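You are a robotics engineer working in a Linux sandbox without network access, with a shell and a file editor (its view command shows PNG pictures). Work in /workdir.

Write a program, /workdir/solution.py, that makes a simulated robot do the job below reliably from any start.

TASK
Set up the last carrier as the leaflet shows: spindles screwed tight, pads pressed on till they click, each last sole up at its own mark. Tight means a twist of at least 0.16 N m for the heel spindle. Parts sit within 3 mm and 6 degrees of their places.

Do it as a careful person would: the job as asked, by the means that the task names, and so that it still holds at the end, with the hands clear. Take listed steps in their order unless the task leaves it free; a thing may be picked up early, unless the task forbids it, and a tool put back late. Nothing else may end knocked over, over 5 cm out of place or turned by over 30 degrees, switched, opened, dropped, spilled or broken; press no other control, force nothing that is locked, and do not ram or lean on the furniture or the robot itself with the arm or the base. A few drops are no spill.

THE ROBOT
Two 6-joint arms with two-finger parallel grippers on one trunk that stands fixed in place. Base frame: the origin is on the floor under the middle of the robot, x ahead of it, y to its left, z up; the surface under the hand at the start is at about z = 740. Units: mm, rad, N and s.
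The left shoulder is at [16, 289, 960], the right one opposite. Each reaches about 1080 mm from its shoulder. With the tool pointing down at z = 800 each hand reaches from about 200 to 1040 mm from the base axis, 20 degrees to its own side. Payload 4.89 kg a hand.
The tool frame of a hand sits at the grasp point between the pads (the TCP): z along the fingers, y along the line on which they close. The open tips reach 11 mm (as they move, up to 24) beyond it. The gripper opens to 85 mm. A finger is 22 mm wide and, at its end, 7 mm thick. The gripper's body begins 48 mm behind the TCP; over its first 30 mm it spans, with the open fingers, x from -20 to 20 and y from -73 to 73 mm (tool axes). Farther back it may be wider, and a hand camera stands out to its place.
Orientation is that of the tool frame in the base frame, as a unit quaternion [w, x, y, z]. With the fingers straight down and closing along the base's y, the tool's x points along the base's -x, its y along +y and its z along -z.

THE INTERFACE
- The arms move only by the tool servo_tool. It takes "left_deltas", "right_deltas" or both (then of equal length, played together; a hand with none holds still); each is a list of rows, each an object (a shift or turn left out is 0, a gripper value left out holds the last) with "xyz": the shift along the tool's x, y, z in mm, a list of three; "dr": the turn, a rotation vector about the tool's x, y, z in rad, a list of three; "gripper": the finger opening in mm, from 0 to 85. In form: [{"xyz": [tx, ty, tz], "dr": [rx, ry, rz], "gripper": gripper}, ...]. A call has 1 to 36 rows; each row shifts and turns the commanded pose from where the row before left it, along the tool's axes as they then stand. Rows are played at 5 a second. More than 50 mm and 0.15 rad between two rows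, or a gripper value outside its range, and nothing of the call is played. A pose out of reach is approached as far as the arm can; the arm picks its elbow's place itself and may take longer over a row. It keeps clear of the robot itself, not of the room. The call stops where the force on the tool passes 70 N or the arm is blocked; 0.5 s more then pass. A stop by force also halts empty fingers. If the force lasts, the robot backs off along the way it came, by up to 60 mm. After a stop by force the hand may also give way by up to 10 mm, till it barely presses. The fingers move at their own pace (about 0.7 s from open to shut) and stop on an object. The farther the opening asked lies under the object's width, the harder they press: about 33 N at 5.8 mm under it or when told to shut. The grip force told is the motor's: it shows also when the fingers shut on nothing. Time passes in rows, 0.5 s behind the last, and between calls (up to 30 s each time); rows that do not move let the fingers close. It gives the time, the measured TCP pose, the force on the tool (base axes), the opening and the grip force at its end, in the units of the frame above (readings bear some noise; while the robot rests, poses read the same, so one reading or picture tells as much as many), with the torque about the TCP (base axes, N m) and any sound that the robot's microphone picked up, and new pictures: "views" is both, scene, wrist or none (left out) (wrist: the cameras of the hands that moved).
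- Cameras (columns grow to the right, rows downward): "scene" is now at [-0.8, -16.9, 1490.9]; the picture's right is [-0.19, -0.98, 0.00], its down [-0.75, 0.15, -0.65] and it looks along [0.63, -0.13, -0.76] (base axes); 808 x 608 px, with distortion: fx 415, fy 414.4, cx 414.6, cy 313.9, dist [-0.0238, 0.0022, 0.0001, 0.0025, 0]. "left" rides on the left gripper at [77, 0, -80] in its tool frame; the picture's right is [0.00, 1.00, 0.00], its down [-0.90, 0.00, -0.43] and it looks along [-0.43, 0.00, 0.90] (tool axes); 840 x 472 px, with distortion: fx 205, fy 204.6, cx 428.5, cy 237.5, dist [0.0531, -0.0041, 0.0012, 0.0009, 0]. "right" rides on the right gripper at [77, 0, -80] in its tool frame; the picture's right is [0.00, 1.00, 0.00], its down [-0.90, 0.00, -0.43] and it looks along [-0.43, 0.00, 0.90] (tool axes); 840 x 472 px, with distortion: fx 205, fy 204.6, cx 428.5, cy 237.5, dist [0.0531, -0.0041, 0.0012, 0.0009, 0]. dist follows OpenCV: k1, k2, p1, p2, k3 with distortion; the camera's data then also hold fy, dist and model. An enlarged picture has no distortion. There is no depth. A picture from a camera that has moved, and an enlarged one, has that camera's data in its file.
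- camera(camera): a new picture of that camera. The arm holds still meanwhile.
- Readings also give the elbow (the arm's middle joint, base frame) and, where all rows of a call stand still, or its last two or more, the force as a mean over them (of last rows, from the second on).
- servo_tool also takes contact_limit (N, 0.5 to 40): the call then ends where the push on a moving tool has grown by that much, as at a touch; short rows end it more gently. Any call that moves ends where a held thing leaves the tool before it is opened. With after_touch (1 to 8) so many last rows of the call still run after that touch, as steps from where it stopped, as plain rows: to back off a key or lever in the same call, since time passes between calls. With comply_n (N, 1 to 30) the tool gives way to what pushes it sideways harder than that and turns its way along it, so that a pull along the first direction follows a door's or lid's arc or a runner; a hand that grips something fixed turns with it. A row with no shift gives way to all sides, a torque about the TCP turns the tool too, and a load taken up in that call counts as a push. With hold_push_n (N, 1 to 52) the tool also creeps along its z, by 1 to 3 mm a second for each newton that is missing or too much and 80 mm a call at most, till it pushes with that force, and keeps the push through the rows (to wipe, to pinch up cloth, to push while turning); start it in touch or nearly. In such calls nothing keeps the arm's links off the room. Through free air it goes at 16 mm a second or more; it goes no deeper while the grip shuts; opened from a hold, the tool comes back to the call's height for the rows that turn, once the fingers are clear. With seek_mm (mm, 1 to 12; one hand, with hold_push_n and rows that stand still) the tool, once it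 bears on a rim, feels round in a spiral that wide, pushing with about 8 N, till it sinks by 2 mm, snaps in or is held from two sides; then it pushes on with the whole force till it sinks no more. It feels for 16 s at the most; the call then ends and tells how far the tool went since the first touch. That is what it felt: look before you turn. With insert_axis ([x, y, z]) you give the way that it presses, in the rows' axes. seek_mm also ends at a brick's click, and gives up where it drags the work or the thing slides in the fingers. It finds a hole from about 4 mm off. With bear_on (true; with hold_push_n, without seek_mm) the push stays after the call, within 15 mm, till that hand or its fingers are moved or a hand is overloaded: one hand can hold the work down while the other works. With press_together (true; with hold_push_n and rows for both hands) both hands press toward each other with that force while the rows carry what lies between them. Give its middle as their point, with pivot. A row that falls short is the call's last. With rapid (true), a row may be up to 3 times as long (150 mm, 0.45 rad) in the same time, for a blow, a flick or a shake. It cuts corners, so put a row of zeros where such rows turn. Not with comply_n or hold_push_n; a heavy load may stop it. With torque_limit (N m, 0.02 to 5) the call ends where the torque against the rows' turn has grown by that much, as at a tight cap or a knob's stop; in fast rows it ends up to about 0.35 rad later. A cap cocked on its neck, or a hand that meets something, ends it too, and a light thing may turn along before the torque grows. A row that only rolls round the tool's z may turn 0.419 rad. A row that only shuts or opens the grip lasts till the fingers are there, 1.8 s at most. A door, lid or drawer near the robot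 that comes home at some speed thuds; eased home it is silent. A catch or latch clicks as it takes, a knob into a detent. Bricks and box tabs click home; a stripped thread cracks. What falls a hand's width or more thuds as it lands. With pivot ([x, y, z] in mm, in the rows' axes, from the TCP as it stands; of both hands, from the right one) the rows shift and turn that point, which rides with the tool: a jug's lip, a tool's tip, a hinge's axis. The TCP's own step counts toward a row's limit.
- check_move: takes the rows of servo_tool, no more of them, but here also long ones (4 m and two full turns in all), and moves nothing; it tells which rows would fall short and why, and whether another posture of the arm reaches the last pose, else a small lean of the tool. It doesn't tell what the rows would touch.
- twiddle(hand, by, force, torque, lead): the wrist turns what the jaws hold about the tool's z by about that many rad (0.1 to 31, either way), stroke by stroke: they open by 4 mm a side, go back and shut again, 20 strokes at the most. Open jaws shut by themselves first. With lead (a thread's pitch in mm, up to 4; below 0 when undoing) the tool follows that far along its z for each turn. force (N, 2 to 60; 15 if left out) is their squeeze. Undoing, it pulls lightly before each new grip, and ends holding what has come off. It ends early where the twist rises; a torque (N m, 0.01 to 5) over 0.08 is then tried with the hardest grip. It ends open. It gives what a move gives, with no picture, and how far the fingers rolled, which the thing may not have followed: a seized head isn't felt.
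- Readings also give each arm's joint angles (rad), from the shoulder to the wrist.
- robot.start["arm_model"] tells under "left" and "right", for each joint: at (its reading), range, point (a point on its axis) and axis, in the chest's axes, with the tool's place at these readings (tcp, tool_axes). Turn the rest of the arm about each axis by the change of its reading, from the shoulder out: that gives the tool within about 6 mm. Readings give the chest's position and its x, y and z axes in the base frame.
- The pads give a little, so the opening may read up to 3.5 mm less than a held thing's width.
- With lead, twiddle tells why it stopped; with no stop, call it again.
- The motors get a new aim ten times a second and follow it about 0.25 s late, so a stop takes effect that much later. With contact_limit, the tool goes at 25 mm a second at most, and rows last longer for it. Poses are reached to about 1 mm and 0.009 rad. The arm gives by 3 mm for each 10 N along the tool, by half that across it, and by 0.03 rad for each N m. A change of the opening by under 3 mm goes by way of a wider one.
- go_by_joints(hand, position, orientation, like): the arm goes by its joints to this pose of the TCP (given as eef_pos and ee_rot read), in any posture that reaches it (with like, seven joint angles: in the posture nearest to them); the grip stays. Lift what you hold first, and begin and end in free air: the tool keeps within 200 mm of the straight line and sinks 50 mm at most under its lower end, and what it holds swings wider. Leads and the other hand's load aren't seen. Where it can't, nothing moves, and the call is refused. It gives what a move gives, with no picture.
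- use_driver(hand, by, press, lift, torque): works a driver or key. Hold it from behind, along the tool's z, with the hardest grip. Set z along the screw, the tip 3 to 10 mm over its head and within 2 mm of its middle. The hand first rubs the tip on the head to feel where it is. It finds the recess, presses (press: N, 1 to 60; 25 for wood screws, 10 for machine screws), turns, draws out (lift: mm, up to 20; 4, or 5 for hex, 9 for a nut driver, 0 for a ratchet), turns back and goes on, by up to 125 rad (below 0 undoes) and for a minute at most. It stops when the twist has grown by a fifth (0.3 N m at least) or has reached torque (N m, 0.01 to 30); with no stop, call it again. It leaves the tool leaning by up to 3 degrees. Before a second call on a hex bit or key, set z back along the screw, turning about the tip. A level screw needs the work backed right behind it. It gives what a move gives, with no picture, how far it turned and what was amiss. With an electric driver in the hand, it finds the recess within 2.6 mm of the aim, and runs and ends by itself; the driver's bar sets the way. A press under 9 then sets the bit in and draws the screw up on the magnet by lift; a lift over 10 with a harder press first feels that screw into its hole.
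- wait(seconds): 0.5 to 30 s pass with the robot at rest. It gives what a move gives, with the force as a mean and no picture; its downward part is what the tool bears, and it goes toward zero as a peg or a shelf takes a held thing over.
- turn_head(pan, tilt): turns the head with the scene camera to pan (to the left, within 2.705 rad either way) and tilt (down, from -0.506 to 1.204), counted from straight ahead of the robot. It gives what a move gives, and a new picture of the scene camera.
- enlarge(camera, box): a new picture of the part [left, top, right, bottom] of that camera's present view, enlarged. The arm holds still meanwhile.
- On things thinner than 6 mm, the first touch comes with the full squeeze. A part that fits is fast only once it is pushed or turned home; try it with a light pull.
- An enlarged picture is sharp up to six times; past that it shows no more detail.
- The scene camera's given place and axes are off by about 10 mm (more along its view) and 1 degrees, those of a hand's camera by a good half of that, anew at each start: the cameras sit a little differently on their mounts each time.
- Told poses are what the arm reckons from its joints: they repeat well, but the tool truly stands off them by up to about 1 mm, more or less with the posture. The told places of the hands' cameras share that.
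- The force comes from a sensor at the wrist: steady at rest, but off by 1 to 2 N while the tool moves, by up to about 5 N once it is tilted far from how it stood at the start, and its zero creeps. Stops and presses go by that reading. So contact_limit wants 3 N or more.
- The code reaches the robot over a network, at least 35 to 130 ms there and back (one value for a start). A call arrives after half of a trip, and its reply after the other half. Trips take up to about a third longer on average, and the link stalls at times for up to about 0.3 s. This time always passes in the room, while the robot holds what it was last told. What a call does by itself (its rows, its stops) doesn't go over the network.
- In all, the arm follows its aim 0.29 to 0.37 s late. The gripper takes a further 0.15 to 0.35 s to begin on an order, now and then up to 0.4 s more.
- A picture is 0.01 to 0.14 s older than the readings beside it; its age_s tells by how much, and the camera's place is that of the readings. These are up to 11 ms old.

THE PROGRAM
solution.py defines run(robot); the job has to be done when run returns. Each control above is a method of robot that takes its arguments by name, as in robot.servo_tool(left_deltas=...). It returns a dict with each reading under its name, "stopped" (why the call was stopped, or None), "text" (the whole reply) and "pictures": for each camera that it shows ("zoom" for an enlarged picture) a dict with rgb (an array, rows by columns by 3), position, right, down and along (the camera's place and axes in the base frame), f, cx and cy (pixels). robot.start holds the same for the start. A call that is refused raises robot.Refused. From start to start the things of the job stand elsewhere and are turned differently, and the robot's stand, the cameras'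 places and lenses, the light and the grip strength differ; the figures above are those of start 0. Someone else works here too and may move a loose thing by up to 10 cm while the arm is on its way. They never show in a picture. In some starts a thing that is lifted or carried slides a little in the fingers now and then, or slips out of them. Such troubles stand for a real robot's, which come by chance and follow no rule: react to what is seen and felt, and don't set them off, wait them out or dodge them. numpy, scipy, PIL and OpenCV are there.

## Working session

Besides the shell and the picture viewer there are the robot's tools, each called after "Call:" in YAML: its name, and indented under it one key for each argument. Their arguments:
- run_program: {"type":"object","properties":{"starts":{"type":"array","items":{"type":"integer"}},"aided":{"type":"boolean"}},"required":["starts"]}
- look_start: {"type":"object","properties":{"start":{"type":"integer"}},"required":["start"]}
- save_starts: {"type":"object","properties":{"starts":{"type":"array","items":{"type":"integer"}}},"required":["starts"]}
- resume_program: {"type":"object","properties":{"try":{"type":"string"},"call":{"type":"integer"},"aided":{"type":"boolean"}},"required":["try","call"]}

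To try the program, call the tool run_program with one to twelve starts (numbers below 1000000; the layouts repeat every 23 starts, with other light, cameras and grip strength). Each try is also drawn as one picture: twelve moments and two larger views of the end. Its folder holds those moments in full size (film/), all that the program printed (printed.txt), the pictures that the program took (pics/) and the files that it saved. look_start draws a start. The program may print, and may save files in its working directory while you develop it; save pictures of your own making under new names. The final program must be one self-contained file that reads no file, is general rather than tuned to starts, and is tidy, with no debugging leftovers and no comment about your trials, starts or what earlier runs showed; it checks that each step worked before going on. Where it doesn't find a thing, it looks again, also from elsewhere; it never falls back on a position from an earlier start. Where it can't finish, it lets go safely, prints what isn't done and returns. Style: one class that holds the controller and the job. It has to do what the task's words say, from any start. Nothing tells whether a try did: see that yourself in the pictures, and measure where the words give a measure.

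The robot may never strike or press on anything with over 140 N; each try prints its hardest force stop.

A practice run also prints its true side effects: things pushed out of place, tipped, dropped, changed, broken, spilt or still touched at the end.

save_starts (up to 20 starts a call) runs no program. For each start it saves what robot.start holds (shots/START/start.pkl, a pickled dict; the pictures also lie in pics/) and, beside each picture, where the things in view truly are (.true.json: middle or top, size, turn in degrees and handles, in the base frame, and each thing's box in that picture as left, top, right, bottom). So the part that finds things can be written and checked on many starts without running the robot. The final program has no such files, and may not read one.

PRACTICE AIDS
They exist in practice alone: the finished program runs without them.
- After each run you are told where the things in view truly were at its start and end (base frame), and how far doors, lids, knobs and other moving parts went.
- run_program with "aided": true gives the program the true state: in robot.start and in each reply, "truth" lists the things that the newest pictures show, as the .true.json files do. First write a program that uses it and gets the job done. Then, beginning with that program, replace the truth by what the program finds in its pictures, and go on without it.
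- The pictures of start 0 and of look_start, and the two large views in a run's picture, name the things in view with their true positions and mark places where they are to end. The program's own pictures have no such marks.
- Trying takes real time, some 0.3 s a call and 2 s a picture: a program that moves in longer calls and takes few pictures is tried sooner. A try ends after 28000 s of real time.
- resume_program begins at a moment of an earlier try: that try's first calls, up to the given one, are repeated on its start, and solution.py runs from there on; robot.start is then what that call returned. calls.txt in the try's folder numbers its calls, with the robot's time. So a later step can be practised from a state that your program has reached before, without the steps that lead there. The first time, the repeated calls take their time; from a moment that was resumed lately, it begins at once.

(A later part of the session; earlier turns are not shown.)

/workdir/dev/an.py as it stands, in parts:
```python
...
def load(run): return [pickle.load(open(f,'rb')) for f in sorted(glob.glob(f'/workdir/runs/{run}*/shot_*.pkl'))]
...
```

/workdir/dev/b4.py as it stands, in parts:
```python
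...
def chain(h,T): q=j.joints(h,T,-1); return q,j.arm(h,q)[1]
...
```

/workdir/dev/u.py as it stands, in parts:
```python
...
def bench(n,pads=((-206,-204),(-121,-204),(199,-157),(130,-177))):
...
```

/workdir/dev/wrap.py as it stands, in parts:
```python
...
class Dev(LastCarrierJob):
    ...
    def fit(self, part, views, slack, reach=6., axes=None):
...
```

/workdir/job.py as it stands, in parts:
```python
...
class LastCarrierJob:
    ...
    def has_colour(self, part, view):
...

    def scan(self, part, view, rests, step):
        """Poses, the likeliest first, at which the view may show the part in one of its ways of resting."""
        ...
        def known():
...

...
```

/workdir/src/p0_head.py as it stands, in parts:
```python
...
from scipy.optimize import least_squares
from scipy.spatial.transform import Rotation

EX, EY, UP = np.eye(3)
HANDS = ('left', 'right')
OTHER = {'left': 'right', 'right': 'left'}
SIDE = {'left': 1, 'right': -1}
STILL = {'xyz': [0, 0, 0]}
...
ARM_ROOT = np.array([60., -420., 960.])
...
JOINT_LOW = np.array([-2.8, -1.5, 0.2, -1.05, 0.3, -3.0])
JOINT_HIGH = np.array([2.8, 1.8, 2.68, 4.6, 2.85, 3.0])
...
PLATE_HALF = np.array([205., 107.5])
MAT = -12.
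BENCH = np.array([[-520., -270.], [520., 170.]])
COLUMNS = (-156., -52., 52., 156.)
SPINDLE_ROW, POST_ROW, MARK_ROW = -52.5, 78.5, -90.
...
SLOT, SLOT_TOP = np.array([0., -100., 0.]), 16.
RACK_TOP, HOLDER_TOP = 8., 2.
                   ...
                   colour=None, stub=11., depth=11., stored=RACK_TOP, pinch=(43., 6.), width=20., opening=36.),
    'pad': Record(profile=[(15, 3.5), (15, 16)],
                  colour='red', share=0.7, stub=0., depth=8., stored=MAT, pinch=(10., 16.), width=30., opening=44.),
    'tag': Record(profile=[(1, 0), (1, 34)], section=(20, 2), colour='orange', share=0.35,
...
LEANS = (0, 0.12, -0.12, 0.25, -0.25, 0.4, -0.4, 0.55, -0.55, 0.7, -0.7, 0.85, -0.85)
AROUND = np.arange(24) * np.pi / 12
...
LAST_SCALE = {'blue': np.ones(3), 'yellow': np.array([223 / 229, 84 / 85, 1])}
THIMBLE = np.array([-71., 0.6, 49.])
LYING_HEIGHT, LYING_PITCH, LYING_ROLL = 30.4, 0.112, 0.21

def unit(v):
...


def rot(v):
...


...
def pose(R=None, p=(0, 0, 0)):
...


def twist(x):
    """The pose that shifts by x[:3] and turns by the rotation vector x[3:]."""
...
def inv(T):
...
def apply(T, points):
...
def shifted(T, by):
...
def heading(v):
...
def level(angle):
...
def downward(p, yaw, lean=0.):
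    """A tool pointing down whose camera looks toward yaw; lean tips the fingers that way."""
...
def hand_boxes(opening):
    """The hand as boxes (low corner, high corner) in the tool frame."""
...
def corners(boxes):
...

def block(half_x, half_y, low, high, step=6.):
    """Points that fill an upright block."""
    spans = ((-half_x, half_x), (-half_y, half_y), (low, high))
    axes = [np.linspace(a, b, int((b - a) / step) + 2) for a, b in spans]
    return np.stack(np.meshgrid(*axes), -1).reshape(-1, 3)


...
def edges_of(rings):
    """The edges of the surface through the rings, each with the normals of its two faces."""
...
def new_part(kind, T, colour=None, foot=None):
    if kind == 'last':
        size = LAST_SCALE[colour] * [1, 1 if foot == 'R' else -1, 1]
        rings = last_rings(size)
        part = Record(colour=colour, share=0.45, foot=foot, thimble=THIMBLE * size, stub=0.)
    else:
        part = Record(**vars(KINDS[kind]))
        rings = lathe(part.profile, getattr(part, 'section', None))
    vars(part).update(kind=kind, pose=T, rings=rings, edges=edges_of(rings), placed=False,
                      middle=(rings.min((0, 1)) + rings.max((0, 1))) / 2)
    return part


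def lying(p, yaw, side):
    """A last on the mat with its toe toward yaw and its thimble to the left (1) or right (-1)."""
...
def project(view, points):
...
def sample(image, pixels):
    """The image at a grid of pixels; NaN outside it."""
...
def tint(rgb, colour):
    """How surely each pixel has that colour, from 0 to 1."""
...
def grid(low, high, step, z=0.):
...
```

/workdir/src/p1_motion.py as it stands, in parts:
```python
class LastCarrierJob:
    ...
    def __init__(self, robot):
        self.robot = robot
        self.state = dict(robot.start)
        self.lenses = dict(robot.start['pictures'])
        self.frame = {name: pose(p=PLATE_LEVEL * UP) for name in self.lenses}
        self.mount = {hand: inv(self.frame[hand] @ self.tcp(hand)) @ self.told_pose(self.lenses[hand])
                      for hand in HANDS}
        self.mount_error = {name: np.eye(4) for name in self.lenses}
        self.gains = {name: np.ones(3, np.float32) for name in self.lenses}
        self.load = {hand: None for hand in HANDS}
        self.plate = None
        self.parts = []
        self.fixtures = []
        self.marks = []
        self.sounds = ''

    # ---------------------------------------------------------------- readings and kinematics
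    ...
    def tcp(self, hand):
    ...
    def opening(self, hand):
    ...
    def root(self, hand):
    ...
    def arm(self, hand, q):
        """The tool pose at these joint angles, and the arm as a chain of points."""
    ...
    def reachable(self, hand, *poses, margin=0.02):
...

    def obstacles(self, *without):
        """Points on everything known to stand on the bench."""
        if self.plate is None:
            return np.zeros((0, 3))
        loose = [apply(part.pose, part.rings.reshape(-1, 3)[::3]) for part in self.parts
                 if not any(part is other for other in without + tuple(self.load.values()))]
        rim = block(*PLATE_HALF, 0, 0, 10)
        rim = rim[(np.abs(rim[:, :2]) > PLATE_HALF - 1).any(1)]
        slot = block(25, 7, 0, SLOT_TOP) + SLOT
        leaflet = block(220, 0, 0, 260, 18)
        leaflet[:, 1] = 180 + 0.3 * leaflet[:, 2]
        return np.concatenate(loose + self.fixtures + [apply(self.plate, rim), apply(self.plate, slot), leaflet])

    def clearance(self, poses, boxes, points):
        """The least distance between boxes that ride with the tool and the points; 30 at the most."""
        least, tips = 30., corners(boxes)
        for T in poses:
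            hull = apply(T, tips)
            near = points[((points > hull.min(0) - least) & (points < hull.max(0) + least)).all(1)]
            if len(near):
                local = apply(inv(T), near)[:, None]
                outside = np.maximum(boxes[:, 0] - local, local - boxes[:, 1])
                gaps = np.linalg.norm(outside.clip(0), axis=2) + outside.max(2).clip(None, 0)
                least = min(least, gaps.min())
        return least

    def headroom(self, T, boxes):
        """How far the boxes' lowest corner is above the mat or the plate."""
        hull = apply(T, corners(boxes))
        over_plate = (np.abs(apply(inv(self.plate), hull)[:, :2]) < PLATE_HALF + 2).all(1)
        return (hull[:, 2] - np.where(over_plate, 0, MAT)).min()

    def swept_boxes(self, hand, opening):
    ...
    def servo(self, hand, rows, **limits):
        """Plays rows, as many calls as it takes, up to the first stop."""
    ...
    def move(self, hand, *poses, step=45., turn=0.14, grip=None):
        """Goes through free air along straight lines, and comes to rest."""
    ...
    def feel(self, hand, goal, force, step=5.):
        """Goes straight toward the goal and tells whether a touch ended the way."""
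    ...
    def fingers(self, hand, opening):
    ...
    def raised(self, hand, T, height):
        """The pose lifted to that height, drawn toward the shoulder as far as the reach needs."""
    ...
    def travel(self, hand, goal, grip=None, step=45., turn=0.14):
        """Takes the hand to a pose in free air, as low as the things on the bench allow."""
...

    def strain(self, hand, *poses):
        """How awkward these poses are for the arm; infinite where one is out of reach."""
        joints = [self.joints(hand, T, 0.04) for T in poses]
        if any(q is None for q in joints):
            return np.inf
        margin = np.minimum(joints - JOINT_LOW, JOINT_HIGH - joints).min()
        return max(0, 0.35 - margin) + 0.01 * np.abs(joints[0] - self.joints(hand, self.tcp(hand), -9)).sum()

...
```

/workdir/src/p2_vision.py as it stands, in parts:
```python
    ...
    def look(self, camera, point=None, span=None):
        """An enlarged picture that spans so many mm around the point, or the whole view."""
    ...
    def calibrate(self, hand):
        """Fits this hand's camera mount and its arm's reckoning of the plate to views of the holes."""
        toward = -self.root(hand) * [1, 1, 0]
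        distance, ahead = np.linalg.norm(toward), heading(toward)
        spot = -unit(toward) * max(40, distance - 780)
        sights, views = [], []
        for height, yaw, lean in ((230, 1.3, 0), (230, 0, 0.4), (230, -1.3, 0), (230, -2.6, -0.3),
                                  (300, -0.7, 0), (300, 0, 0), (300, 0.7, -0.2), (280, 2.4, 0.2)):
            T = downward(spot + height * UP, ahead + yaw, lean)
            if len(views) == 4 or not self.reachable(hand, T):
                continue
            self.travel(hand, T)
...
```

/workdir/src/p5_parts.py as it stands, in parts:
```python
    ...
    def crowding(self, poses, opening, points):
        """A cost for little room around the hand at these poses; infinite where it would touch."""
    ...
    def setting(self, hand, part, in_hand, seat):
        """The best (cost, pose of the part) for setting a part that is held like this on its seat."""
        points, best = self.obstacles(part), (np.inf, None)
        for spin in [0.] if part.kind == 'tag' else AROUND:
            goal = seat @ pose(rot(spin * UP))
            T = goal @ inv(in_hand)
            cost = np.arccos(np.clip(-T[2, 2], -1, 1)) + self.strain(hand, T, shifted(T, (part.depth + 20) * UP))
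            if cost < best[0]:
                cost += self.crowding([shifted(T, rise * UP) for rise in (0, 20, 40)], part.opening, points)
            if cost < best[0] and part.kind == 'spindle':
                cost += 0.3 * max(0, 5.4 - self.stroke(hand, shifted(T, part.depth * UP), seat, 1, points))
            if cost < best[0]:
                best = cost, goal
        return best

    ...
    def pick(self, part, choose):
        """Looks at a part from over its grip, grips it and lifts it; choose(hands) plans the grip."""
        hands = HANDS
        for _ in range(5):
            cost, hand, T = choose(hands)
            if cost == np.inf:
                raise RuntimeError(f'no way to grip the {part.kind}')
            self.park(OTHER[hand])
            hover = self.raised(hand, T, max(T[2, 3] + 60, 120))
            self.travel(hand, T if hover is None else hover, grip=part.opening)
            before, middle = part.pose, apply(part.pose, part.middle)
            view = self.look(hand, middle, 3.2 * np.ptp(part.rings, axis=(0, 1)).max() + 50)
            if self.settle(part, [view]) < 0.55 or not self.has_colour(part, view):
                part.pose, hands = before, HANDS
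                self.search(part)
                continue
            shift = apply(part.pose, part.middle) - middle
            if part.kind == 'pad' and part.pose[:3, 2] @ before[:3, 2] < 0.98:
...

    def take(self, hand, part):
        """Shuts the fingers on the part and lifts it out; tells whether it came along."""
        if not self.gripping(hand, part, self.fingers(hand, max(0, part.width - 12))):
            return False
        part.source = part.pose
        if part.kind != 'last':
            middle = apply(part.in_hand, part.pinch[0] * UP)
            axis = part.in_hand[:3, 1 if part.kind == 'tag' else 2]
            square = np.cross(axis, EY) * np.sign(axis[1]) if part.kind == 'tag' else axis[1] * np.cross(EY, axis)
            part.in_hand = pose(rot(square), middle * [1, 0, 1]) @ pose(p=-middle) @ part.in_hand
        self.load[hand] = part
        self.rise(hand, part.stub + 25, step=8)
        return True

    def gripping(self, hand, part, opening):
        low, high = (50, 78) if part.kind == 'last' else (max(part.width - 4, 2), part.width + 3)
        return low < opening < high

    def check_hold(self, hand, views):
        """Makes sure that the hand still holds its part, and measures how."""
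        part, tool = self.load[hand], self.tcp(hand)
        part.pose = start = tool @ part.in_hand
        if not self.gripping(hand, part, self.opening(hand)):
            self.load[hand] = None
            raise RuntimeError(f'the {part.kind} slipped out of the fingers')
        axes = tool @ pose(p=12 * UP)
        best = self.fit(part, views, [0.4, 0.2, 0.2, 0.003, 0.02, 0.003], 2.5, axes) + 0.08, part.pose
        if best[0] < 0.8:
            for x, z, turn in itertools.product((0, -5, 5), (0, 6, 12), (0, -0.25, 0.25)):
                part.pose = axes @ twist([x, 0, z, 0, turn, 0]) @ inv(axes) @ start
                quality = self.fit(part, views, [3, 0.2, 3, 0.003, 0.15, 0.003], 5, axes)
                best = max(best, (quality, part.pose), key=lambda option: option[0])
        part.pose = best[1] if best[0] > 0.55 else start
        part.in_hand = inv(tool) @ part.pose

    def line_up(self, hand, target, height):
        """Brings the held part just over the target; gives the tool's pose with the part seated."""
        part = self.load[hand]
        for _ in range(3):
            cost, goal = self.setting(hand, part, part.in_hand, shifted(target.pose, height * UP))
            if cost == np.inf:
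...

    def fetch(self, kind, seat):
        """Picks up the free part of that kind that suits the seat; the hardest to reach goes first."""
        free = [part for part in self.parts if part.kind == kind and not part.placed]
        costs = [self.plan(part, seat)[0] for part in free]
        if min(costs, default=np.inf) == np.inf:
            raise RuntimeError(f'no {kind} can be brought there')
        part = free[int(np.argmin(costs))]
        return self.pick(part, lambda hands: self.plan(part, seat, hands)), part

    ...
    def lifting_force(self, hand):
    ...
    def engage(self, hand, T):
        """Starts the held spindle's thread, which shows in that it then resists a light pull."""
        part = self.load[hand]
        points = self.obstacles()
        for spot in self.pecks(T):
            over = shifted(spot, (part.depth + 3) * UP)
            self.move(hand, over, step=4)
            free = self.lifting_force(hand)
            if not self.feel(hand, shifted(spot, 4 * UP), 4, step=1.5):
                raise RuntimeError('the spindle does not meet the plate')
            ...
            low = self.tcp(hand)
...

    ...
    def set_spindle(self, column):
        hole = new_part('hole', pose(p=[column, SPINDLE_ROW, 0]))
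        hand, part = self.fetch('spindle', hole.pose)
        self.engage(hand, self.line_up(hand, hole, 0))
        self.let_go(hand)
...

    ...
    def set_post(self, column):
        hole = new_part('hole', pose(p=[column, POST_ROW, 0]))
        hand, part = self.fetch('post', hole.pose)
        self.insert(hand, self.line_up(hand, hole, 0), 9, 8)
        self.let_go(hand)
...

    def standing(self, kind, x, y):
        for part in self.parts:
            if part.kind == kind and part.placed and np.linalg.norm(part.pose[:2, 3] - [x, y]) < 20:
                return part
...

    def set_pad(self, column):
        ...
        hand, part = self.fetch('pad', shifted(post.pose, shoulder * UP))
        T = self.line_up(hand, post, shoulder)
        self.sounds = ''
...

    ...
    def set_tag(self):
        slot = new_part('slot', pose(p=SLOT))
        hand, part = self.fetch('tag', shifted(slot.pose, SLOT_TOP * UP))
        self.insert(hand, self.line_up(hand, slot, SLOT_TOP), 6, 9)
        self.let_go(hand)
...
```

```bash
cd /workdir; cp -r src /tmp/src_013; python3 - <<'E'
import re
def sub(f,a,b,n=1):
    s=open(f).read(); assert s.count(a)>=1,(f,a); open(f,'w').write(s.replace(a,b) if n==0 else s.replace(a,b,n))
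f='src/p0_head.py'
sub(f,"profile=[(15, 3.5), (15, 16)],","profile=[(15, 0), (15, 11.8), (10, 14.2), (4, 15.8)],")
sub(f,"pinch=(10., 16.), width=30.","pinch=(8., 18.), width=30.")
sub(f,"MAT = -12.\n","MAT, TABLE = -12., -21.\nMAT_EDGES = np.array([[-470., -222.], [470., 130.]])\n")
sub(f,"thimble=THIMBLE * size, stub=0.)","thimble=THIMBLE * size,\n                      stub=25., depth=44., width=56., opening=85.)")
sub(f,"edges=edges_of(rings), placed=False,","edges=edges_of(rings), placed=False, lost=False,")
sub(f,"LYING_HEIGHT, LYING_PITCH","BALANCE, LAST_SEAT, SOLE_OPENING = -15., 28., 76.\nLYING_HEIGHT, LYING_PITCH")
sub(f,"def block(half_x",'''def outside(points, low, high):
    """How far points lie beyond a rectangle in x or y; below 0 inside it."""
    points = np.asarray(points)[..., :2]
    return np.maximum(low - points, points - high).max(-1)


def cheapest(options):
    return min(options, key=lambda option: option[0], default=(np.inf, None, None))


def block(half_x''')
f='src/p1_motion.py'
sub(f,"""        self.plate = None
        self.parts = []
""","""        self.plate = None
        self.parts = [new_part(kind, np.eye(4)) for kind in ('pad', 'spindle', 'post') * 4 + ('tag',)]
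        self.parts += [new_part('last', np.eye(4), colour, 'R') for colour in LAST_SCALE for _ in 'LR']
        for part in self.parts:
            part.lost = True
""")
sub(f,"""        loose = [apply(part.pose, part.rings.reshape(-1, 3)[::3]) for part in self.parts
                 if not any(part is other for other in without + tuple(self.load.values()))]
""","""        loose = [apply(part.pose, part.rings.reshape(-1, 3)[::3]) for part in self.resting(*without)]
""")
sub(f,"""    def obstacles(self, *without):""",'''    def resting(self, *without):
        """The parts that are known to be on the bench."""
        return [part for part in self.parts
                if not part.lost and not any(part is other for other in (*without, *self.load.values()))]

    def floor(self, points):
        """The height of the plate, the mat or the table under the points."""
        on_plate = outside(apply(inv(self.plate), points), -PLATE_HALF, PLATE_HALF) < 2
        return np.where(on_plate, 0, np.where(outside(points, *MAT_EDGES) < 2, MAT, TABLE))

    def obstacles(self, *without):''')
sub(f,'''        """How far the boxes' lowest corner is above the mat or the plate."""
        hull = apply(T, corners(boxes))
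        over_plate = (np.abs(apply(inv(self.plate), hull)[:, :2]) < PLATE_HALF + 2).all(1)
        return (hull[:, 2] - np.where(over_plate, 0, MAT)).min()
''','''        """How far the boxes' lowest corner is above the floor."""
        hull = apply(T, corners(boxes))
        return (hull[:, 2] - self.floor(hull)).min()
''')
sub(f,"""                outside = np.maximum(boxes[:, 0] - local, local - boxes[:, 1])
                gaps = np.linalg.norm(outside.clip(0), axis=2) + outside.max(2).clip(None, 0)
""","""                beyond = np.maximum(boxes[:, 0] - local, local - boxes[:, 1])
                gaps = np.linalg.norm(beyond.clip(0), axis=2) + beyond.max(2).clip(None, 0)
""")
s=open(f).read(); i=s.index("    def strain(")
s=s[:i]+'''    def strain(self, hand, *poses, other=None):
        """How awkward these poses are for the arm; infinite if out of reach or too near the other arm."""
        joints = [self.joints(hand, T, 0.04) for T in poses]
        if any(q is None for q in joints):
            return np.inf
        beside = self.joints(OTHER[hand], self.parking_pose(OTHER[hand]) if other is None else other)
        if beside is None or cdist(self.arm(hand, joints[0])[1], self.arm(OTHER[hand], beside)[1]).min() < 140:
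            return np.inf
        margin = np.minimum(joints - JOINT_LOW, JOINT_HIGH - joints).min()
        return max(0, 0.35 - margin) + 0.01 * np.abs(joints[0] - self.joints(hand, self.tcp(hand), -9)).sum()

    def parking_pose(self, hand):
        """A pose out to the arm's own side, away from the bench."""
        for swing in SIDE[hand] * np.array([0.5, 1., 1.5, 2.]):
            spot = ARM_ROOT * [1, -SIDE[hand], 1] + 370 * level(swing) + 160 * UP
            T = inv(self.frame[hand]) @ downward(spot, swing)
            if self.plate is None or outside(T[:3, 3], *BENCH) > 150:
                break
        return T

    def parked(self, hand):
        return np.linalg.norm((self.tcp(hand) - self.parking_pose(hand))[:3, 3]) < 10

    def park(self, hand):
        if not self.parked(hand):
            self.travel(hand, self.parking_pose(hand))
'''
open(f,'w').write(s)
sub('src/p0_head.py',"from scipy.spatial.transform","from scipy.spatial.distance import cdist\nfrom scipy.spatial.transform")
sub('src/p2_vision.py',"""        toward = -self.root(hand) * [1, 1, 0]
""","""        self.park(OTHER[hand])
        toward = -self.root(hand) * [1, 1, 0]
""")
E
cat > src/p4_survey.py <<'E'

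    # ---------------------------------------------------------------- finding the parts

    def view_from_above(self, point, distance, span, turn=0.):
        """Takes a free hand's camera over the point, the picture's long side at that turn."""
        options = []
        for hand, lean, yaw in itertools.product(HANDS, LEANS[::2] + LEANS[3::4], AROUND[::2]):
            T = downward([0, 0, 0], yaw, lean)
            T = shifted(T, point - apply(T @ self.mount[hand], np.array([0, -0.33, 0.94]) * distance))
            if self.load[hand] is None and self.headroom(T, hand_boxes(85)) > 120:
                cost = abs(lean) + 0.4 * abs(np.cos(yaw - turn)) + 0.15 * self.parked(hand) + self.strain(hand, T)
                options.append((cost, hand, T))
        cost, hand, T = cheapest(options)
        if cost == np.inf:
            raise RuntimeError('no camera gets over that place')
        self.park(OTHER[hand])
        self.travel(hand, T, grip=85)
        return self.look(hand, point, span)

    def bench_views(self):
        """Views that cover the bench, then further ones from other places."""
        for spots, turn in ((((-345, -50), (-120, -140), (120, -140), (345, -50)), 0),
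                            (((-380, 20), (-300, -150), (0, -60), (300, -150), (380, 20)), 0.8),
                            (((-420, -80), (-170, 40), (0, -180), (170, 40), (420, -80)), -0.8)):
            yield [self.view_from_above(np.array([x, y, 0.]), 390, 660, turn) for x, y in spots]

    def settle(self, part, views, reach=4.):
        """Fits a part that rests on the bench, starting from its present pose."""
        if part.kind == 'last':
            return self.fit(part, views, [15, 15, 0.3, 0.01, 0.01, 0.2], 4 * reach)
        if part.kind != 'pad':
            upright = part.pose[2, 2] > 0.9
            slack = [5, 5, 0.05, 0.001, 0.001, 0.1 if part.kind == 'tag' or not upright else 0.001]
            return self.fit(part, views, slack, reach)
        spot = apply(part.pose, part.middle) * [1, 1, 0]
        spot[2] = max(self.floor(spot), MAT) + part.middle[2]
        best = None
        for tilt in [np.zeros(3)] + [0.5 * level(angle) for angle in AROUND[::4]]:
            leaning = tilt.any()
            part.pose = pose(rot(tilt), spot - 3 * leaning * UP) @ pose(p=-part.middle)
            slack = [5, 5, 0.3, 0.15, 0.15, 0.001] if leaning else [5, 5, 0.05, 0.001, 0.001, 0.001]
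            quality = self.fit(part, views, slack, reach) - 0.06 * leaning
            if best is None or quality > best[0]:
                best = quality, part.pose
            if best[0] > 0.9:
                break
        part.pose = best[1]
        return best[0]

    def explained(self, part, view):
        """Whether a known part covers the middle of this one in the view."""
        middle = apply(part.pose, part.middle)
        near = 7 * view.f / np.linalg.norm(middle - view.pose[:3, 3])
        return any(np.linalg.norm(project(view, apply(other.pose, other.edges.at)) - project(view, middle),
                                  axis=1).min() < near for other in self.resting())

    def rests(self, part, fallen):
        """The ways in which a part may stand or lie."""
        if part.kind == 'last':
            return [lying((0, 0), yaw, side) for yaw in AROUND for side in (1, -1)]
        if fallen and part.kind != 'pad':
            height = MAT + part.width / 2
            return [pose(rot(yaw * UP) @ rot(np.pi / 2 * EX), height * UP) for yaw in AROUND]
        turns = AROUND[:12] - np.pi / 2 if part.kind == 'tag' else [0.]
        return [pose(rot(yaw * UP), part.stored * UP) for yaw in turns]

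    def sightings(self, model, view, fallen):
        """Likely (quality, part, view) of parts like the model that the view shows and that are not yet known."""
        tried = []
        for T in self.scan(model, view, self.rests(model, fallen), 8. if model.kind == 'last' else 2.):
            part = Record(**{**vars(model), 'pose': T})
            middle = apply(T, part.middle)
            if len(tried) < 12 and all(np.linalg.norm(middle - other) > part.middle[2] + 8 for other in tried):
                tried.append(middle)
                if not self.explained(part, view):
                    yield self.settle(part, [view]), part, view

    def discover(self, views, fallen=False):
        """Finds lost parts in the views, the clearest first; tells whether none is left."""
        for kind, colour in (('last', 'yellow'), ('last', 'blue'), ('pad', 'red'), ('tag', 'orange'),
                             ('spindle', 'yellow'), ('post', None)):
            lost = [part for part in self.parts if part.lost and (part.kind, part.colour) == (kind, colour)]
            seen = [sighting for view in views if lost for sighting in self.sightings(lost[0], view, fallen)]
            for quality, part, view in sorted(seen, key=lambda sighting: -sighting[0]):
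                if (lost and quality > (0.6 if colour else 0.72)
                        and self.has_colour(part, view) and not self.explained(part, view)):
                    vars(lost.pop(0)).update(pose=part.pose, lost=False)
        return not any(part.lost for part in self.parts)

    def read_feet(self, views):
        """Reads which last is for which foot and which mark names which; tells whether all was legible."""
        lasts = [part for part in self.parts if part.kind == 'last']
        flank = grid((-60, 0), (-15, 48), 0.5)[..., [0, 2, 1]]
        letters = [self.ink(views, apply(last.pose, flank + 18 * np.sign(last.pose[2, 1]) * EY)) for last in lasts]
        marks = []
        for x in COLUMNS:
            label = grid((x - 22, MARK_ROW - 11), (x + 22, MARK_ROW + 11), 2)
            colours = np.concatenate([sample(view.rgb, project(view, label)) for view in views])
            marks.append(Record(colour=max(LAST_SCALE, key=lambda colour: tint(colours, colour).sum()), column=x,
                                ink=self.ink(views, grid((x + 1, MARK_ROW - 12), (x + 23, MARK_ROW + 12), 0.5))))
        if None in letters + [mark.ink for mark in marks]:
            return False
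        for last, letter in zip(lasts, letters):
            last.ink = letter
        for colour, things in itertools.product(LAST_SCALE, (lasts, marks)):
            pair = sorted((thing for thing in things if thing.colour == colour), key=lambda thing: thing.ink)
            if len(pair) != 2:
                return False
            pair[0].foot, pair[1].foot = 'LR'
        for last in lasts:
            vars(last).update(vars(new_part('last', last.pose, last.colour, last.foot)))
            self.settle(last, views, 1.5)
            last.column = next(mark.column for mark in marks if (mark.colour, mark.foot) == (last.colour, last.foot))
        return True

    def survey(self, views):
        """Finds all parts, and notes the racks that they stand in."""
        for fresh in self.bench_views():
            views = views + fresh
            if self.discover(fresh) and self.read_feet(views):
                break
        else:
            raise RuntimeError('not all parts and marks were made out')
        for kind in ('spindle', 'post'):
            feet = [part.pose[:3, 3] * [1, 1, 0] for part in self.parts if part.kind == kind]
            a, b = max(itertools.combinations(feet, 2), key=lambda ends: np.linalg.norm(ends[1] - ends[0]))
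            rack = block(np.linalg.norm(b - a) / 2 + 20, 18, MAT, RACK_TOP)
            self.fixtures.append(apply(pose(rot(heading(b - a) * UP), (a + b) / 2), rack))
        self.fixtures += [apply(part.pose, block(28, 12, MAT - HOLDER_TOP, 0))
                          for part in self.parts if part.kind == 'tag']

    def search(self, part):
        """Looks for a part that is no longer where it was, near that place first."""
        part.lost, part.placed = True, False
        spot = np.r_[np.clip(part.pose[:2, 3], BENCH[0] + 100, BENCH[1] - 100), 0]
        near = ([self.view_from_above(spot, 330, 560, turn)] for turn in (0, 1.2))
        for views in itertools.chain(near, self.bench_views()):
            if self.discover(views) or self.discover(views, fallen=True):
                return
        raise RuntimeError(f'a {part.kind} was not found again')
E
sed -i '/self.marks = \[\]/d' src/p1_motion.py
python3 - <<'E'
def sub(f,a,b):
    s=open(f).read(); assert s.count(a)==1,(f,a,s.count(a)); open(f,'w').write(s.replace(a,b))
f='/workdir/src/p5_parts.py'
s=open(f).read()
i,k=s.index("    def take("),s.index("    def fetch(")
s=s[:i]+'''    def take(self, hand, part):
        """Shuts the fingers on the part and lifts it out; tells whether it came along."""
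        if not self.gripping(part, self.fingers(hand, max(0, part.width - 12))):
            return False
        part.source = part.pose
        self.load[hand] = part
        if part.kind != 'last':
            middle = apply(part.in_hand, part.pinch[0] * UP)
            axis = part.in_hand[:3, 1 if part.kind == 'tag' else 2]
            square = np.cross(axis, EY) * np.sign(axis[1]) if part.kind == 'tag' else axis[1] * np.cross(EY, axis)
            part.in_hand = pose(rot(square), middle * [1, 0, 1]) @ pose(p=-middle) @ part.in_hand
            self.note_hold(hand, self.look(hand, apply(self.tcp(hand), 15 * UP), 200))
        self.rise(hand, part.stub + 25, step=8)
        return True

    @staticmethod
    def gripping(part, opening):
        low, high = (44, 74) if part.kind == 'last' else (max(part.width - 4, 2), part.width + 3)
        return low < opening < high

    def sight_load(self, hand, views, start, slack, slides=((0, 0, 0),), reach=4.):
        """The best (quality, pose in the tool) of the held part, fitted from slides (x, z, turn) off the start."""
        part, tool = self.load[hand], self.tcp(hand)
        axes, fits = tool @ pose(p=12 * UP), []
        for x, z, turn in slides:
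            part.pose = axes @ twist([x, 0, z, 0, turn, 0]) @ inv(axes) @ tool @ start
            fits.append((self.fit(part, views, slack, reach, axes), inv(tool) @ part.pose))
        return max(fits, key=lambda fit: fit[0])

    def note_hold(self, hand, view):
        """Notes where the hand's own camera sees the part that it has just gripped."""
        part = self.load[hand]
        part.sighted = self.sight_load(hand, [view], part.in_hand, [1.5, 1, 2, 0.002, 0.002, 0.002],
                                       [(0, z, 0) for z in (0, -3, 3)])[1]

    def check_hold(self, hand, view):
        """Makes sure that the hand still holds its part, and allows for a slide; tells whether it slid."""
        part = self.load[hand]
        if not self.gripping(part, self.opening(hand)):
            raise RuntimeError(f'the {part.kind} slipped out of the fingers')
        quality, _ = self.sight_load(hand, [view], part.sighted, [0.1, 0.1, 0.1, 0.001, 0.001, 0.001], reach=2.)
        if quality > 0.85:
            return False
        better, sighted = self.sight_load(hand, [view], part.sighted, [3, 0.2, 3, 0.002, 0.1, 0.002],
                                          itertools.product((0, -5, 5), (0, 6, 12), (0, -0.25, 0.25)), 5.)
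        if better < max(quality + 0.12, 0.55):
            return False
        part.in_hand, part.sighted = sighted @ inv(part.sighted) @ part.in_hand, sighted
        return True

    def line_up(self, hand, target, seat):
        """Brings the held part just over its seat on the target; gives the tool's pose with the part seated."""
        part = self.load[hand]
        for _ in range(4):
            cost, goal = self.setting(hand, part, part.in_hand, target.pose @ seat)
            if cost == np.inf:
                raise RuntimeError(f'the {part.kind} cannot be set in as it is held')
            T = goal @ inv(part.in_hand)
            back = -50 * np.clip(0.4 + T[2, 0], 0, 1) * level(heading(T[:3, 0])) * (part.kind != 'last')
            hovers = [shifted(T, (part.depth + rise) * UP + share * back)
                      for rise in (35, 20) for share in (1, 0.5, 0)]
            self.travel(hand, next(hover for hover in hovers if self.reachable(hand, hover)))
            view = self.look(hand, (goal[:3, 3] + 2 * apply(self.tcp(hand), 10 * UP)) / 3,
                             500 if part.kind == 'last' else 220)
            if self.check_hold(hand, view):
                continue
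            expected = target.pose
            if part.kind in ('tag', 'last') or self.fit(target, [view], [3, 3, 0.01, 0.001, 0.001, 0.001], 4) < 0.5:
                target.pose = expected
            T = shifted(T, (target.pose - expected)[:3, 3])
            self.move(hand, shifted(T, (part.depth + 16) * UP), step=25)
            self.move(hand, shifted(T, (part.depth + 6) * UP), step=6)
            return T
        raise RuntimeError(f'the {part.kind} does not stay put in the fingers')

    def pecks(self, T):
        """Poses around T at which to try an opening, the likeliest first."""
        ahead = level(heading(T[:3, 0]))
        aside = np.cross(UP, ahead)
        for a, b in ((0, 0), (1, 0), (-1, 0), (0, 1), (0, -1), (2, 0), (-2, 0), (1.2, 1), (-1.2, -1), (1.2, -1),
                     (-1.2, 1), (3, 0), (-3, 0), (0, 2), (0, -2)):
            yield shifted(T, 1.3 * (a * ahead + b * aside))

    def seek(self, hand, force, width):
        down = (-UP @ self.tcp(hand)[:3, :3]).tolist()
        self.servo(hand, [STILL] * 3, hold_push_n=force, seek_mm=width, insert_axis=down)

    def insert(self, hand, T, force, enough):
        """Lowers the held part till it is in by enough mm, trying the places around where it stands on the rim."""
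        part = self.load[hand]
        for count, spot in enumerate(self.pecks(T)):
            self.move(hand, shifted(spot, (part.depth + 5) * UP), step=4)
            self.feel(hand, shifted(spot, -3 * UP), force, step=2)
            if count == 0 and self.tcp(hand)[2, 3] - T[2, 3] > part.depth - enough:
                self.seek(hand, 10, 4)
            if self.tcp(hand)[2, 3] - T[2, 3] < part.depth - enough:
                return
            self.move(hand, shifted(self.tcp(hand), 3 * UP))
        raise RuntimeError(f'the {part.kind} does not go in')

    def let_go(self, hand, opening=None):
        part = self.load[hand]
        part.pose, self.load[hand] = self.tcp(hand) @ part.in_hand, None
        self.fingers(hand, opening or part.opening)

    def confirm(self, hand, part, seat):
        """Backs away from a part that was set, and looks whether it sits on its seat."""
        self.rise(hand, 65)
        part.pose = seat
        view = self.look(hand, apply(seat, part.middle), 200)
        quality = self.fit(part, [view], [2, 2, 0.05, 0.001, 0.001, 0.01], 3)
        if quality < 0.55 or np.linalg.norm((part.pose - seat)[:3, 3]) > 3:
            part.pose = seat
            raise RuntimeError(f'the {part.kind} is not seen on its seat')
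        part.placed = True

'''+s[k:]
open(f,'w').write(s)
sub(f,"for spin in [0.] if part.kind == 'tag' else AROUND:","for spin in [0.] if part.kind in ('tag', 'last') else AROUND:")
sub(f,"free = [part for part in self.parts if part.kind == kind and not part.placed]","free = [part for part in self.resting() if part.kind == kind and not part.placed]")
sub(f,"""        hole = new_part('hole', pose(p=[column, SPINDLE_ROW, 0]))""","""        hole = new_part('hole', self.plate @ pose(p=[column, SPINDLE_ROW, 0]))""")
sub(f,"self.engage(hand, self.line_up(hand, hole, 0))","self.engage(hand, self.line_up(hand, hole, np.eye(4)))")
sub(f,"hole = new_part('hole', pose(p=[column, POST_ROW, 0]))","hole = new_part('hole', self.plate @ pose(p=[column, POST_ROW, 0]))")
sub(f,"self.insert(hand, self.line_up(hand, hole, 0), 9, 8)","self.insert(hand, self.line_up(hand, hole, np.eye(4)), 9, 6)")
sub(f,"np.linalg.norm(part.pose[:2, 3] - [x, y]) < 20:","np.linalg.norm((inv(self.plate) @ part.pose)[:2, 3] - [x, y]) < 20:")
sub(f,"T = self.line_up(hand, post, shoulder)","T = self.line_up(hand, post, pose(p=shoulder * UP))")
sub(f,"slot = new_part('slot', pose(p=SLOT))","slot = new_part('slot', self.plate @ pose(p=SLOT))")
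sub(f,"self.line_up(hand, slot, SLOT_TOP), 6, 9)","self.line_up(hand, slot, pose(p=SLOT_TOP * UP)), 6, 7)")
sub(f,"""            over = shifted(spot, (part.depth + 3) * UP)
            self.move(hand, over, step=4)""","""            self.move(hand, shifted(spot, (part.depth + 4) * UP), step=4)""")
E
cat > src/p6_lasts.py <<'E'

    # ---------------------------------------------------------------- lasts

    def backed_off(self, last, grip):
        """The grip, drawn back till the gripper's body is clear of the last."""
        body, skin = hand_boxes(85)[8:], last.rings.reshape(-1, 3)
        while self.clearance([grip], body, skin) < 3:
            grip = grip @ pose(p=-1.5 * UP)
        return grip

    def side_grips(self, last, leans):
        """Grips (lean, tool in the last's frame) across sole and instep of a lying last; lean is toward the heel."""
        up = np.sign(last.pose[2, 1])
        for lean, flip in itertools.product(leans, (0, np.pi)):
            R = (rot(up * lean * UP) @ np.array([EX, up * UP, -up * EY]).T
                 @ rot(0.2 * up * max(lean, 0) * EX) @ rot((flip - 0.3 * up) * UP))
            yield lean, self.backed_off(last, pose(R, [16, 0, -20]))

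    def sole_grips(self, last):
        """Grips (cost, tool in the last's frame) across the waist, from the side of the sole."""
        for x, lean, flip in itertools.product((-28, -36, -44, -52), (0, 0.15, 0.3, 0.45), (0, np.pi)):
            grip = self.backed_off(last, pose(rot(lean * EY) @ rot(flip * UP), [x, 0, -24]))
            yield (BALANCE - x) / 20, grip

    def lifting(self, hand, T, points):
        """The cost of taking or leaving a lying last with the tool at T."""
        cost = self.strain(hand, T, shifted(T, 55 * UP))
        if cost == np.inf or self.headroom(T, hand_boxes(60)) < 2:
            return np.inf
        return cost + self.crowding([shifted(T, rise * UP) for rise in (0, 20, 40, 60)], 85, points)

    def hands_apart(self, side, sole):
        """The room between the two grippers while one takes the last from the other."""
        boxes = np.concatenate([hand_boxes(52), hand_boxes(70)[:8]])
        points = np.concatenate([block(*(high - low)[:2] / 2, low[2], high[2], 7) + (low + high) * [0.5, 0.5, 0]
                                 for low, high in boxes])
        way = [inv(side) @ sole @ pose(p=-back * UP) for back in (0, 15, 30, 60)]
        return self.clearance(way, hand_boxes(SOLE_OPENING), points)

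    def meeting(self, giver, side, sole):
        """The best (cost, pose of the last) at which it can pass from one grip to the other."""
        options = []
        for x, yaw, roll in itertools.product((-330, 0, 330), AROUND[::2], (0, -0.35, 0.35, -0.7, 0.7)):
            last = pose(rot(yaw * UP) @ rot((np.pi + roll) * EX), [x, -40, 215])
            A, B = last @ side, last @ sole
            if A[2, 2] < 0.05 and self.reachable(giver, A):
                cost = (abs(roll) + 0.5 * (x == 0) + self.strain(giver, A, A @ pose(p=-90 * UP), other=B)
                        + self.strain(OTHER[giver], B, B @ pose(p=-80 * UP), other=A))
                options.append((cost, last))
        return cheapest(options)[:2]

    def plan_pass(self, last, seat):
        """The best way for one hand to lift the last and the other to set it on its seat, if there is one."""
        points, options = self.obstacles(last), []
        for giver in HANDS:
            sides = [(abs(lean) + self.lifting(giver, last.pose @ side, points), side)
                     for lean, side in self.side_grips(last, (0, -0.2, -0.4, 0.2))]
            sides = [option for option in sides if option[0] < np.inf]
            soles = [(cost + self.setting(OTHER[giver], last, inv(sole), seat)[0], sole)
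                     for cost, sole in (self.sole_grips(last) if sides else ())]
            options += [(a + b, giver, side, sole) for a, side in sides for b, sole in soles if b < np.inf]
        for _, giver, side, sole in sorted(options, key=lambda option: option[0]):
            if self.hands_apart(side, sole) > 5:
                cost, place = self.meeting(giver, side, sole)
                if cost < 1.5:
                    return Record(giver=giver, side=side, sole=sole, place=place)
        return None

    def room_on_mat(self, last, T, points):
        """How far a last that lies at T is from the mat's edges and all else."""
        skin = apply(T, last.rings[::2, ::2].reshape(-1, 3))
        plate = outside(apply(inv(self.plate), skin), -PLATE_HALF, PLATE_HALF).min()
        return min(plate, 25 - outside(skin, *MAT_EDGES).max(), points.query(skin, distance_upper_bound=30)[0].min())

    def plan_relay(self, last, seat):
        """A way to lay the last down where it can be passed on from, if there is one."""
        points, start = self.obstacles(last), last.pose
        grips = [(abs(lean) + self.lifting(hand, start @ side, points), hand, side)
                 for lean, side in self.side_grips(last, (0, 0.2, 0.35, 0.5, 0.6, 0.7, -0.3, -0.5)) for hand in HANDS]
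        grips = sorted((grip for grip in grips if grip[0] < np.inf), key=lambda grip: grip[0])[:3]
        tree, options = KDTree(points), []
        for x, y, yaw in itertools.product((-380, -330, -290, 290, 330, 380), (-40, 10), AROUND if grips else ()):
            T = lying((x, y), yaw, -np.sign(start[2, 1]))
            room = self.room_on_mat(last, T, tree)
            if room > 15:
                options += [(cost + self.lifting(hand, T @ side, points) - room / 50, hand, side, T)
                            for cost, hand, side in grips]
        for cost, hand, side, T in sorted(options, key=lambda option: option[0]):
            if cost < np.inf and self.plan_pass(Record(**{**vars(last), 'pose': T}), seat):
                return Record(giver=hand, side=side, place=T)
        return None

    def lift_last(self, last, plan):
        """Picks the last up as planned, unless it turns out to lie elsewhere; tells whether it did."""
        expected = last.pose
        return self.pick(last, lambda: (0 if last.pose is expected else np.inf, plan.giver, expected @ plan.side))

    def lay_down(self, hand, place):
        """Lays what the hand holds on the mat and lets go of it."""
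        part = self.load[hand]
        T = place @ inv(part.in_hand)
        self.travel(hand, self.raised(hand, T, T[2, 3] + 50))
        self.move(hand, shifted(T, 50 * UP), shifted(T, 22 * UP), step=15)
        self.feel(hand, shifted(T, -12 * UP), 5, step=3)
        self.let_go(hand)
        part.pose = place
        self.rise(hand, 60)

    def drag(self, last):
        """Draws a last that is out of reach toward the nearer arm, with the finger tips on its flank."""
        hand = min(HANDS, key=lambda hand: np.linalg.norm(self.root(hand) - last.pose[:3, 3]))
        toward = unit((self.root(hand) - last.pose[:3, 3]) * [1, 1, 0])
        tree = KDTree(self.obstacles(last))
        pulls = [length * level(angle) for angle in AROUND for length in (30, 60, 90, 120)]
        pulls = [pull for pull in pulls if self.room_on_mat(last, shifted(last.pose, pull), tree) > 10]
        pull = max(pulls, key=lambda pull: pull @ toward, default=-toward)
        skin, tips = last.rings.reshape(-1, 3), corners(hand_boxes(0)[[0, 4]])
        for x, lean in itertools.product((-25, -40, -55, -70, -85), (0.5, 0.7, 0.85, 1.)):
            patch = apply(last.pose, skin[np.abs(skin[:, [0, 2]] - [x, -22]).max(1) < 7])
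            T = downward([0, 0, 0], heading(-toward), lean)
            T = shifted(T, patch[patch[:, 2].argmax()] - apply(T, tips[tips[:, 0] < 0].max(0) * [1, 0, 1]))
            if self.strain(hand, T, shifted(T, 25 * UP), shifted(T, pull)) < np.inf and pull @ toward > 10:
                break
        else:
            raise RuntimeError('the last is out of reach')
        self.park(OTHER[hand])
        self.travel(hand, shifted(T, 25 * UP), grip=4)
        self.move(hand, shifted(T, 12 * UP), step=6)
        free = self.lifting_force(hand)
        if self.feel(hand, shifted(T, -15 * UP), 5, step=2):
            rows = [STILL] * 4 + self.rows((T, shifted(T, pull)), 5, 1)
            self.servo(hand, rows, hold_push_n=max(free + 12, 5), insert_axis=(-UP @ T[:3, :3]).tolist())
        self.rise(hand, 40)
        last.pose = shifted(last.pose, pull / 2)
        self.search(last)

    def measure_last(self, hand):
        """Measures with both hands' cameras how this hand holds the last; gives its own view."""
        last = self.load[hand]
        views = [self.look(camera, apply(self.tcp(hand) @ last.in_hand, last.middle), 560)
                 for camera in (hand, OTHER[hand])]
        quality, last.in_hand = self.sight_load(hand, views, last.in_hand, [8, 3, 8, 0.05, 0.2, 0.05],
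                                                [(0, 0, turn) for turn in (0, -0.2, 0.2)], 14.)
        if quality < 0.5:
            raise RuntimeError('the last is not seen in the hand')
        return views[0]

    def pass_last(self, plan):
        """Passes the last from the hand that lifted it to the other, which takes it from the sole."""
        giver, taker, last = plan.giver, OTHER[plan.giver], self.load[plan.giver]
        self.travel(giver, plan.place @ inv(last.in_hand))
        self.travel(taker, plan.place @ plan.sole @ pose(p=-80 * UP), grip=SOLE_OPENING)
        self.measure_last(giver)
        grip = self.tcp(giver) @ last.in_hand @ plan.sole
        self.move(taker, grip @ pose(p=-70 * UP), grip @ pose(p=-40 * UP), step=15)
        if self.feel(taker, grip, 6) or not self.gripping(last, self.fingers(taker, last.width - 12)):
            raise RuntimeError('the other hand did not get hold of the last')
        last.in_hand = inv(self.tcp(taker)) @ self.tcp(giver) @ last.in_hand
        self.load = {giver: None, taker: last}
        self.fingers(giver, 70)
        self.move(giver, self.tcp(giver) @ pose(p=-90 * UP), step=15)
        self.fingers(giver, 85)
        self.note_hold(taker, self.measure_last(taker))
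        self.park(giver)

    def set_last(self, last):
        spindle = self.standing('spindle', last.column, SPINDLE_ROW)
        R = self.plate[:3, :3] @ np.array([EY, EX, -UP]).T
        seat = inv(pose(spindle.pose[:3, :3])) @ pose(R, LAST_SEAT * UP - R @ last.thimble)
        for _ in range(6):
            plan = self.plan_pass(last, spindle.pose @ seat)
            if plan:
                break
            plan = self.plan_relay(last, spindle.pose @ seat)
            if plan is None:
                self.drag(last)
            elif self.lift_last(last, plan):
                self.lay_down(plan.giver, plan.place)
        else:
            raise RuntimeError('the last cannot be brought within reach')
        hand = OTHER[plan.giver]
        self.inspect(hand, spindle, spindle.pose @ seat @ plan.sole)
        if not self.lift_last(last, plan):
            raise RuntimeError('the last was not where it had been')
        self.pass_last(plan)
        T = self.line_up(hand, spindle, seat)
        self.insert(hand, T, 4, 9)
        self.feel(hand, shifted(self.tcp(hand), (T[2, 3] - 4 - self.tcp(hand)[2, 3]) * UP), 15, step=3)
        self.let_go(hand, SOLE_OPENING)
        self.confirm(hand, last, spindle.pose @ seat)

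    def inspect(self, hand, part, T):
        """Fits a part on the plate in a view from over the tool pose T."""
        self.park(OTHER[hand])
        self.travel(hand, self.raised(hand, T, T[2, 3] + 50), grip=85)
        before = part.pose
        if self.fit(part, [self.look(hand, apply(before, part.middle), 200)], [3, 3, 0.01, 1e-3, 1e-3, 1e-3]) < 0.5:
            part.pose = before
            raise RuntimeError(f'the {part.kind} is not seen in its place')
E
sed -i 's/^from scipy.spatial.distance/from scipy.spatial import KDTree\nfrom scipy.spatial.distance/' src/p0_head.py; grep -n "def pick" -A36 src/p5_parts.py | head -50
```

```text
55:    def pick(self, part, choose):
56-        """Looks at a part from over its grip, grips it and lifts it; choose(hands) plans the grip."""
57-        hands = HANDS
58-        for _ in range(5):
59-            cost, hand, T = choose(hands)
60-            if cost == np.inf:
61-                raise RuntimeError(f'no way to grip the {part.kind}')
62-            self.park(OTHER[hand])
63-            hover = self.raised(hand, T, max(T[2, 3] + 60, 120))
64-            self.travel(hand, T if hover is None else hover, grip=part.opening)
65-            before, middle = part.pose, apply(part.pose, part.middle)
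66-            view = self.look(hand, middle, 3.2 * np.ptp(part.rings, axis=(0, 1)).max() + 50)
67-            if self.settle(part, [view]) < 0.55 or not self.has_colour(part, view):
68-                part.pose, hands = before, HANDS
69-                self.search(part)
70-                continue
71-            shift = apply(part.pose, part.middle) - middle
72-            if part.kind == 'pad' and part.pose[:3, 2] @ before[:3, 2] < 0.98:
73-                continue
74-            T = shifted(T, shift) if part.kind == 'pad' else part.pose @ inv(before) @ T
75-            self.move(hand, shifted(T, min(self.tcp(hand)[2, 3] - T[2, 3], 60) * UP), shifted(T, 30 * UP), step=25)
76-            if self.feel(hand, T, 7, step=4):
77-                self.rise(hand, 60)
78-                self.search(part)
79-                continue
80-            self.move(hand, T)
81-            part.in_hand = inv(self.tcp(hand)) @ part.pose
82-            if self.take(hand, part):
83-                return hand
84-            self.fingers(hand, part.opening)
85-            self.rise(hand, 60)
86-        raise RuntimeError(f'the {part.kind} could not be picked up')
87-
88-    def take(self, hand, part):
89-        """Shuts the fingers on the part and lifts it out; tells whether it came along."""
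90-        if not self.gripping(part, self.fingers(hand, max(0, part.width - 12))):
91-            return False
```

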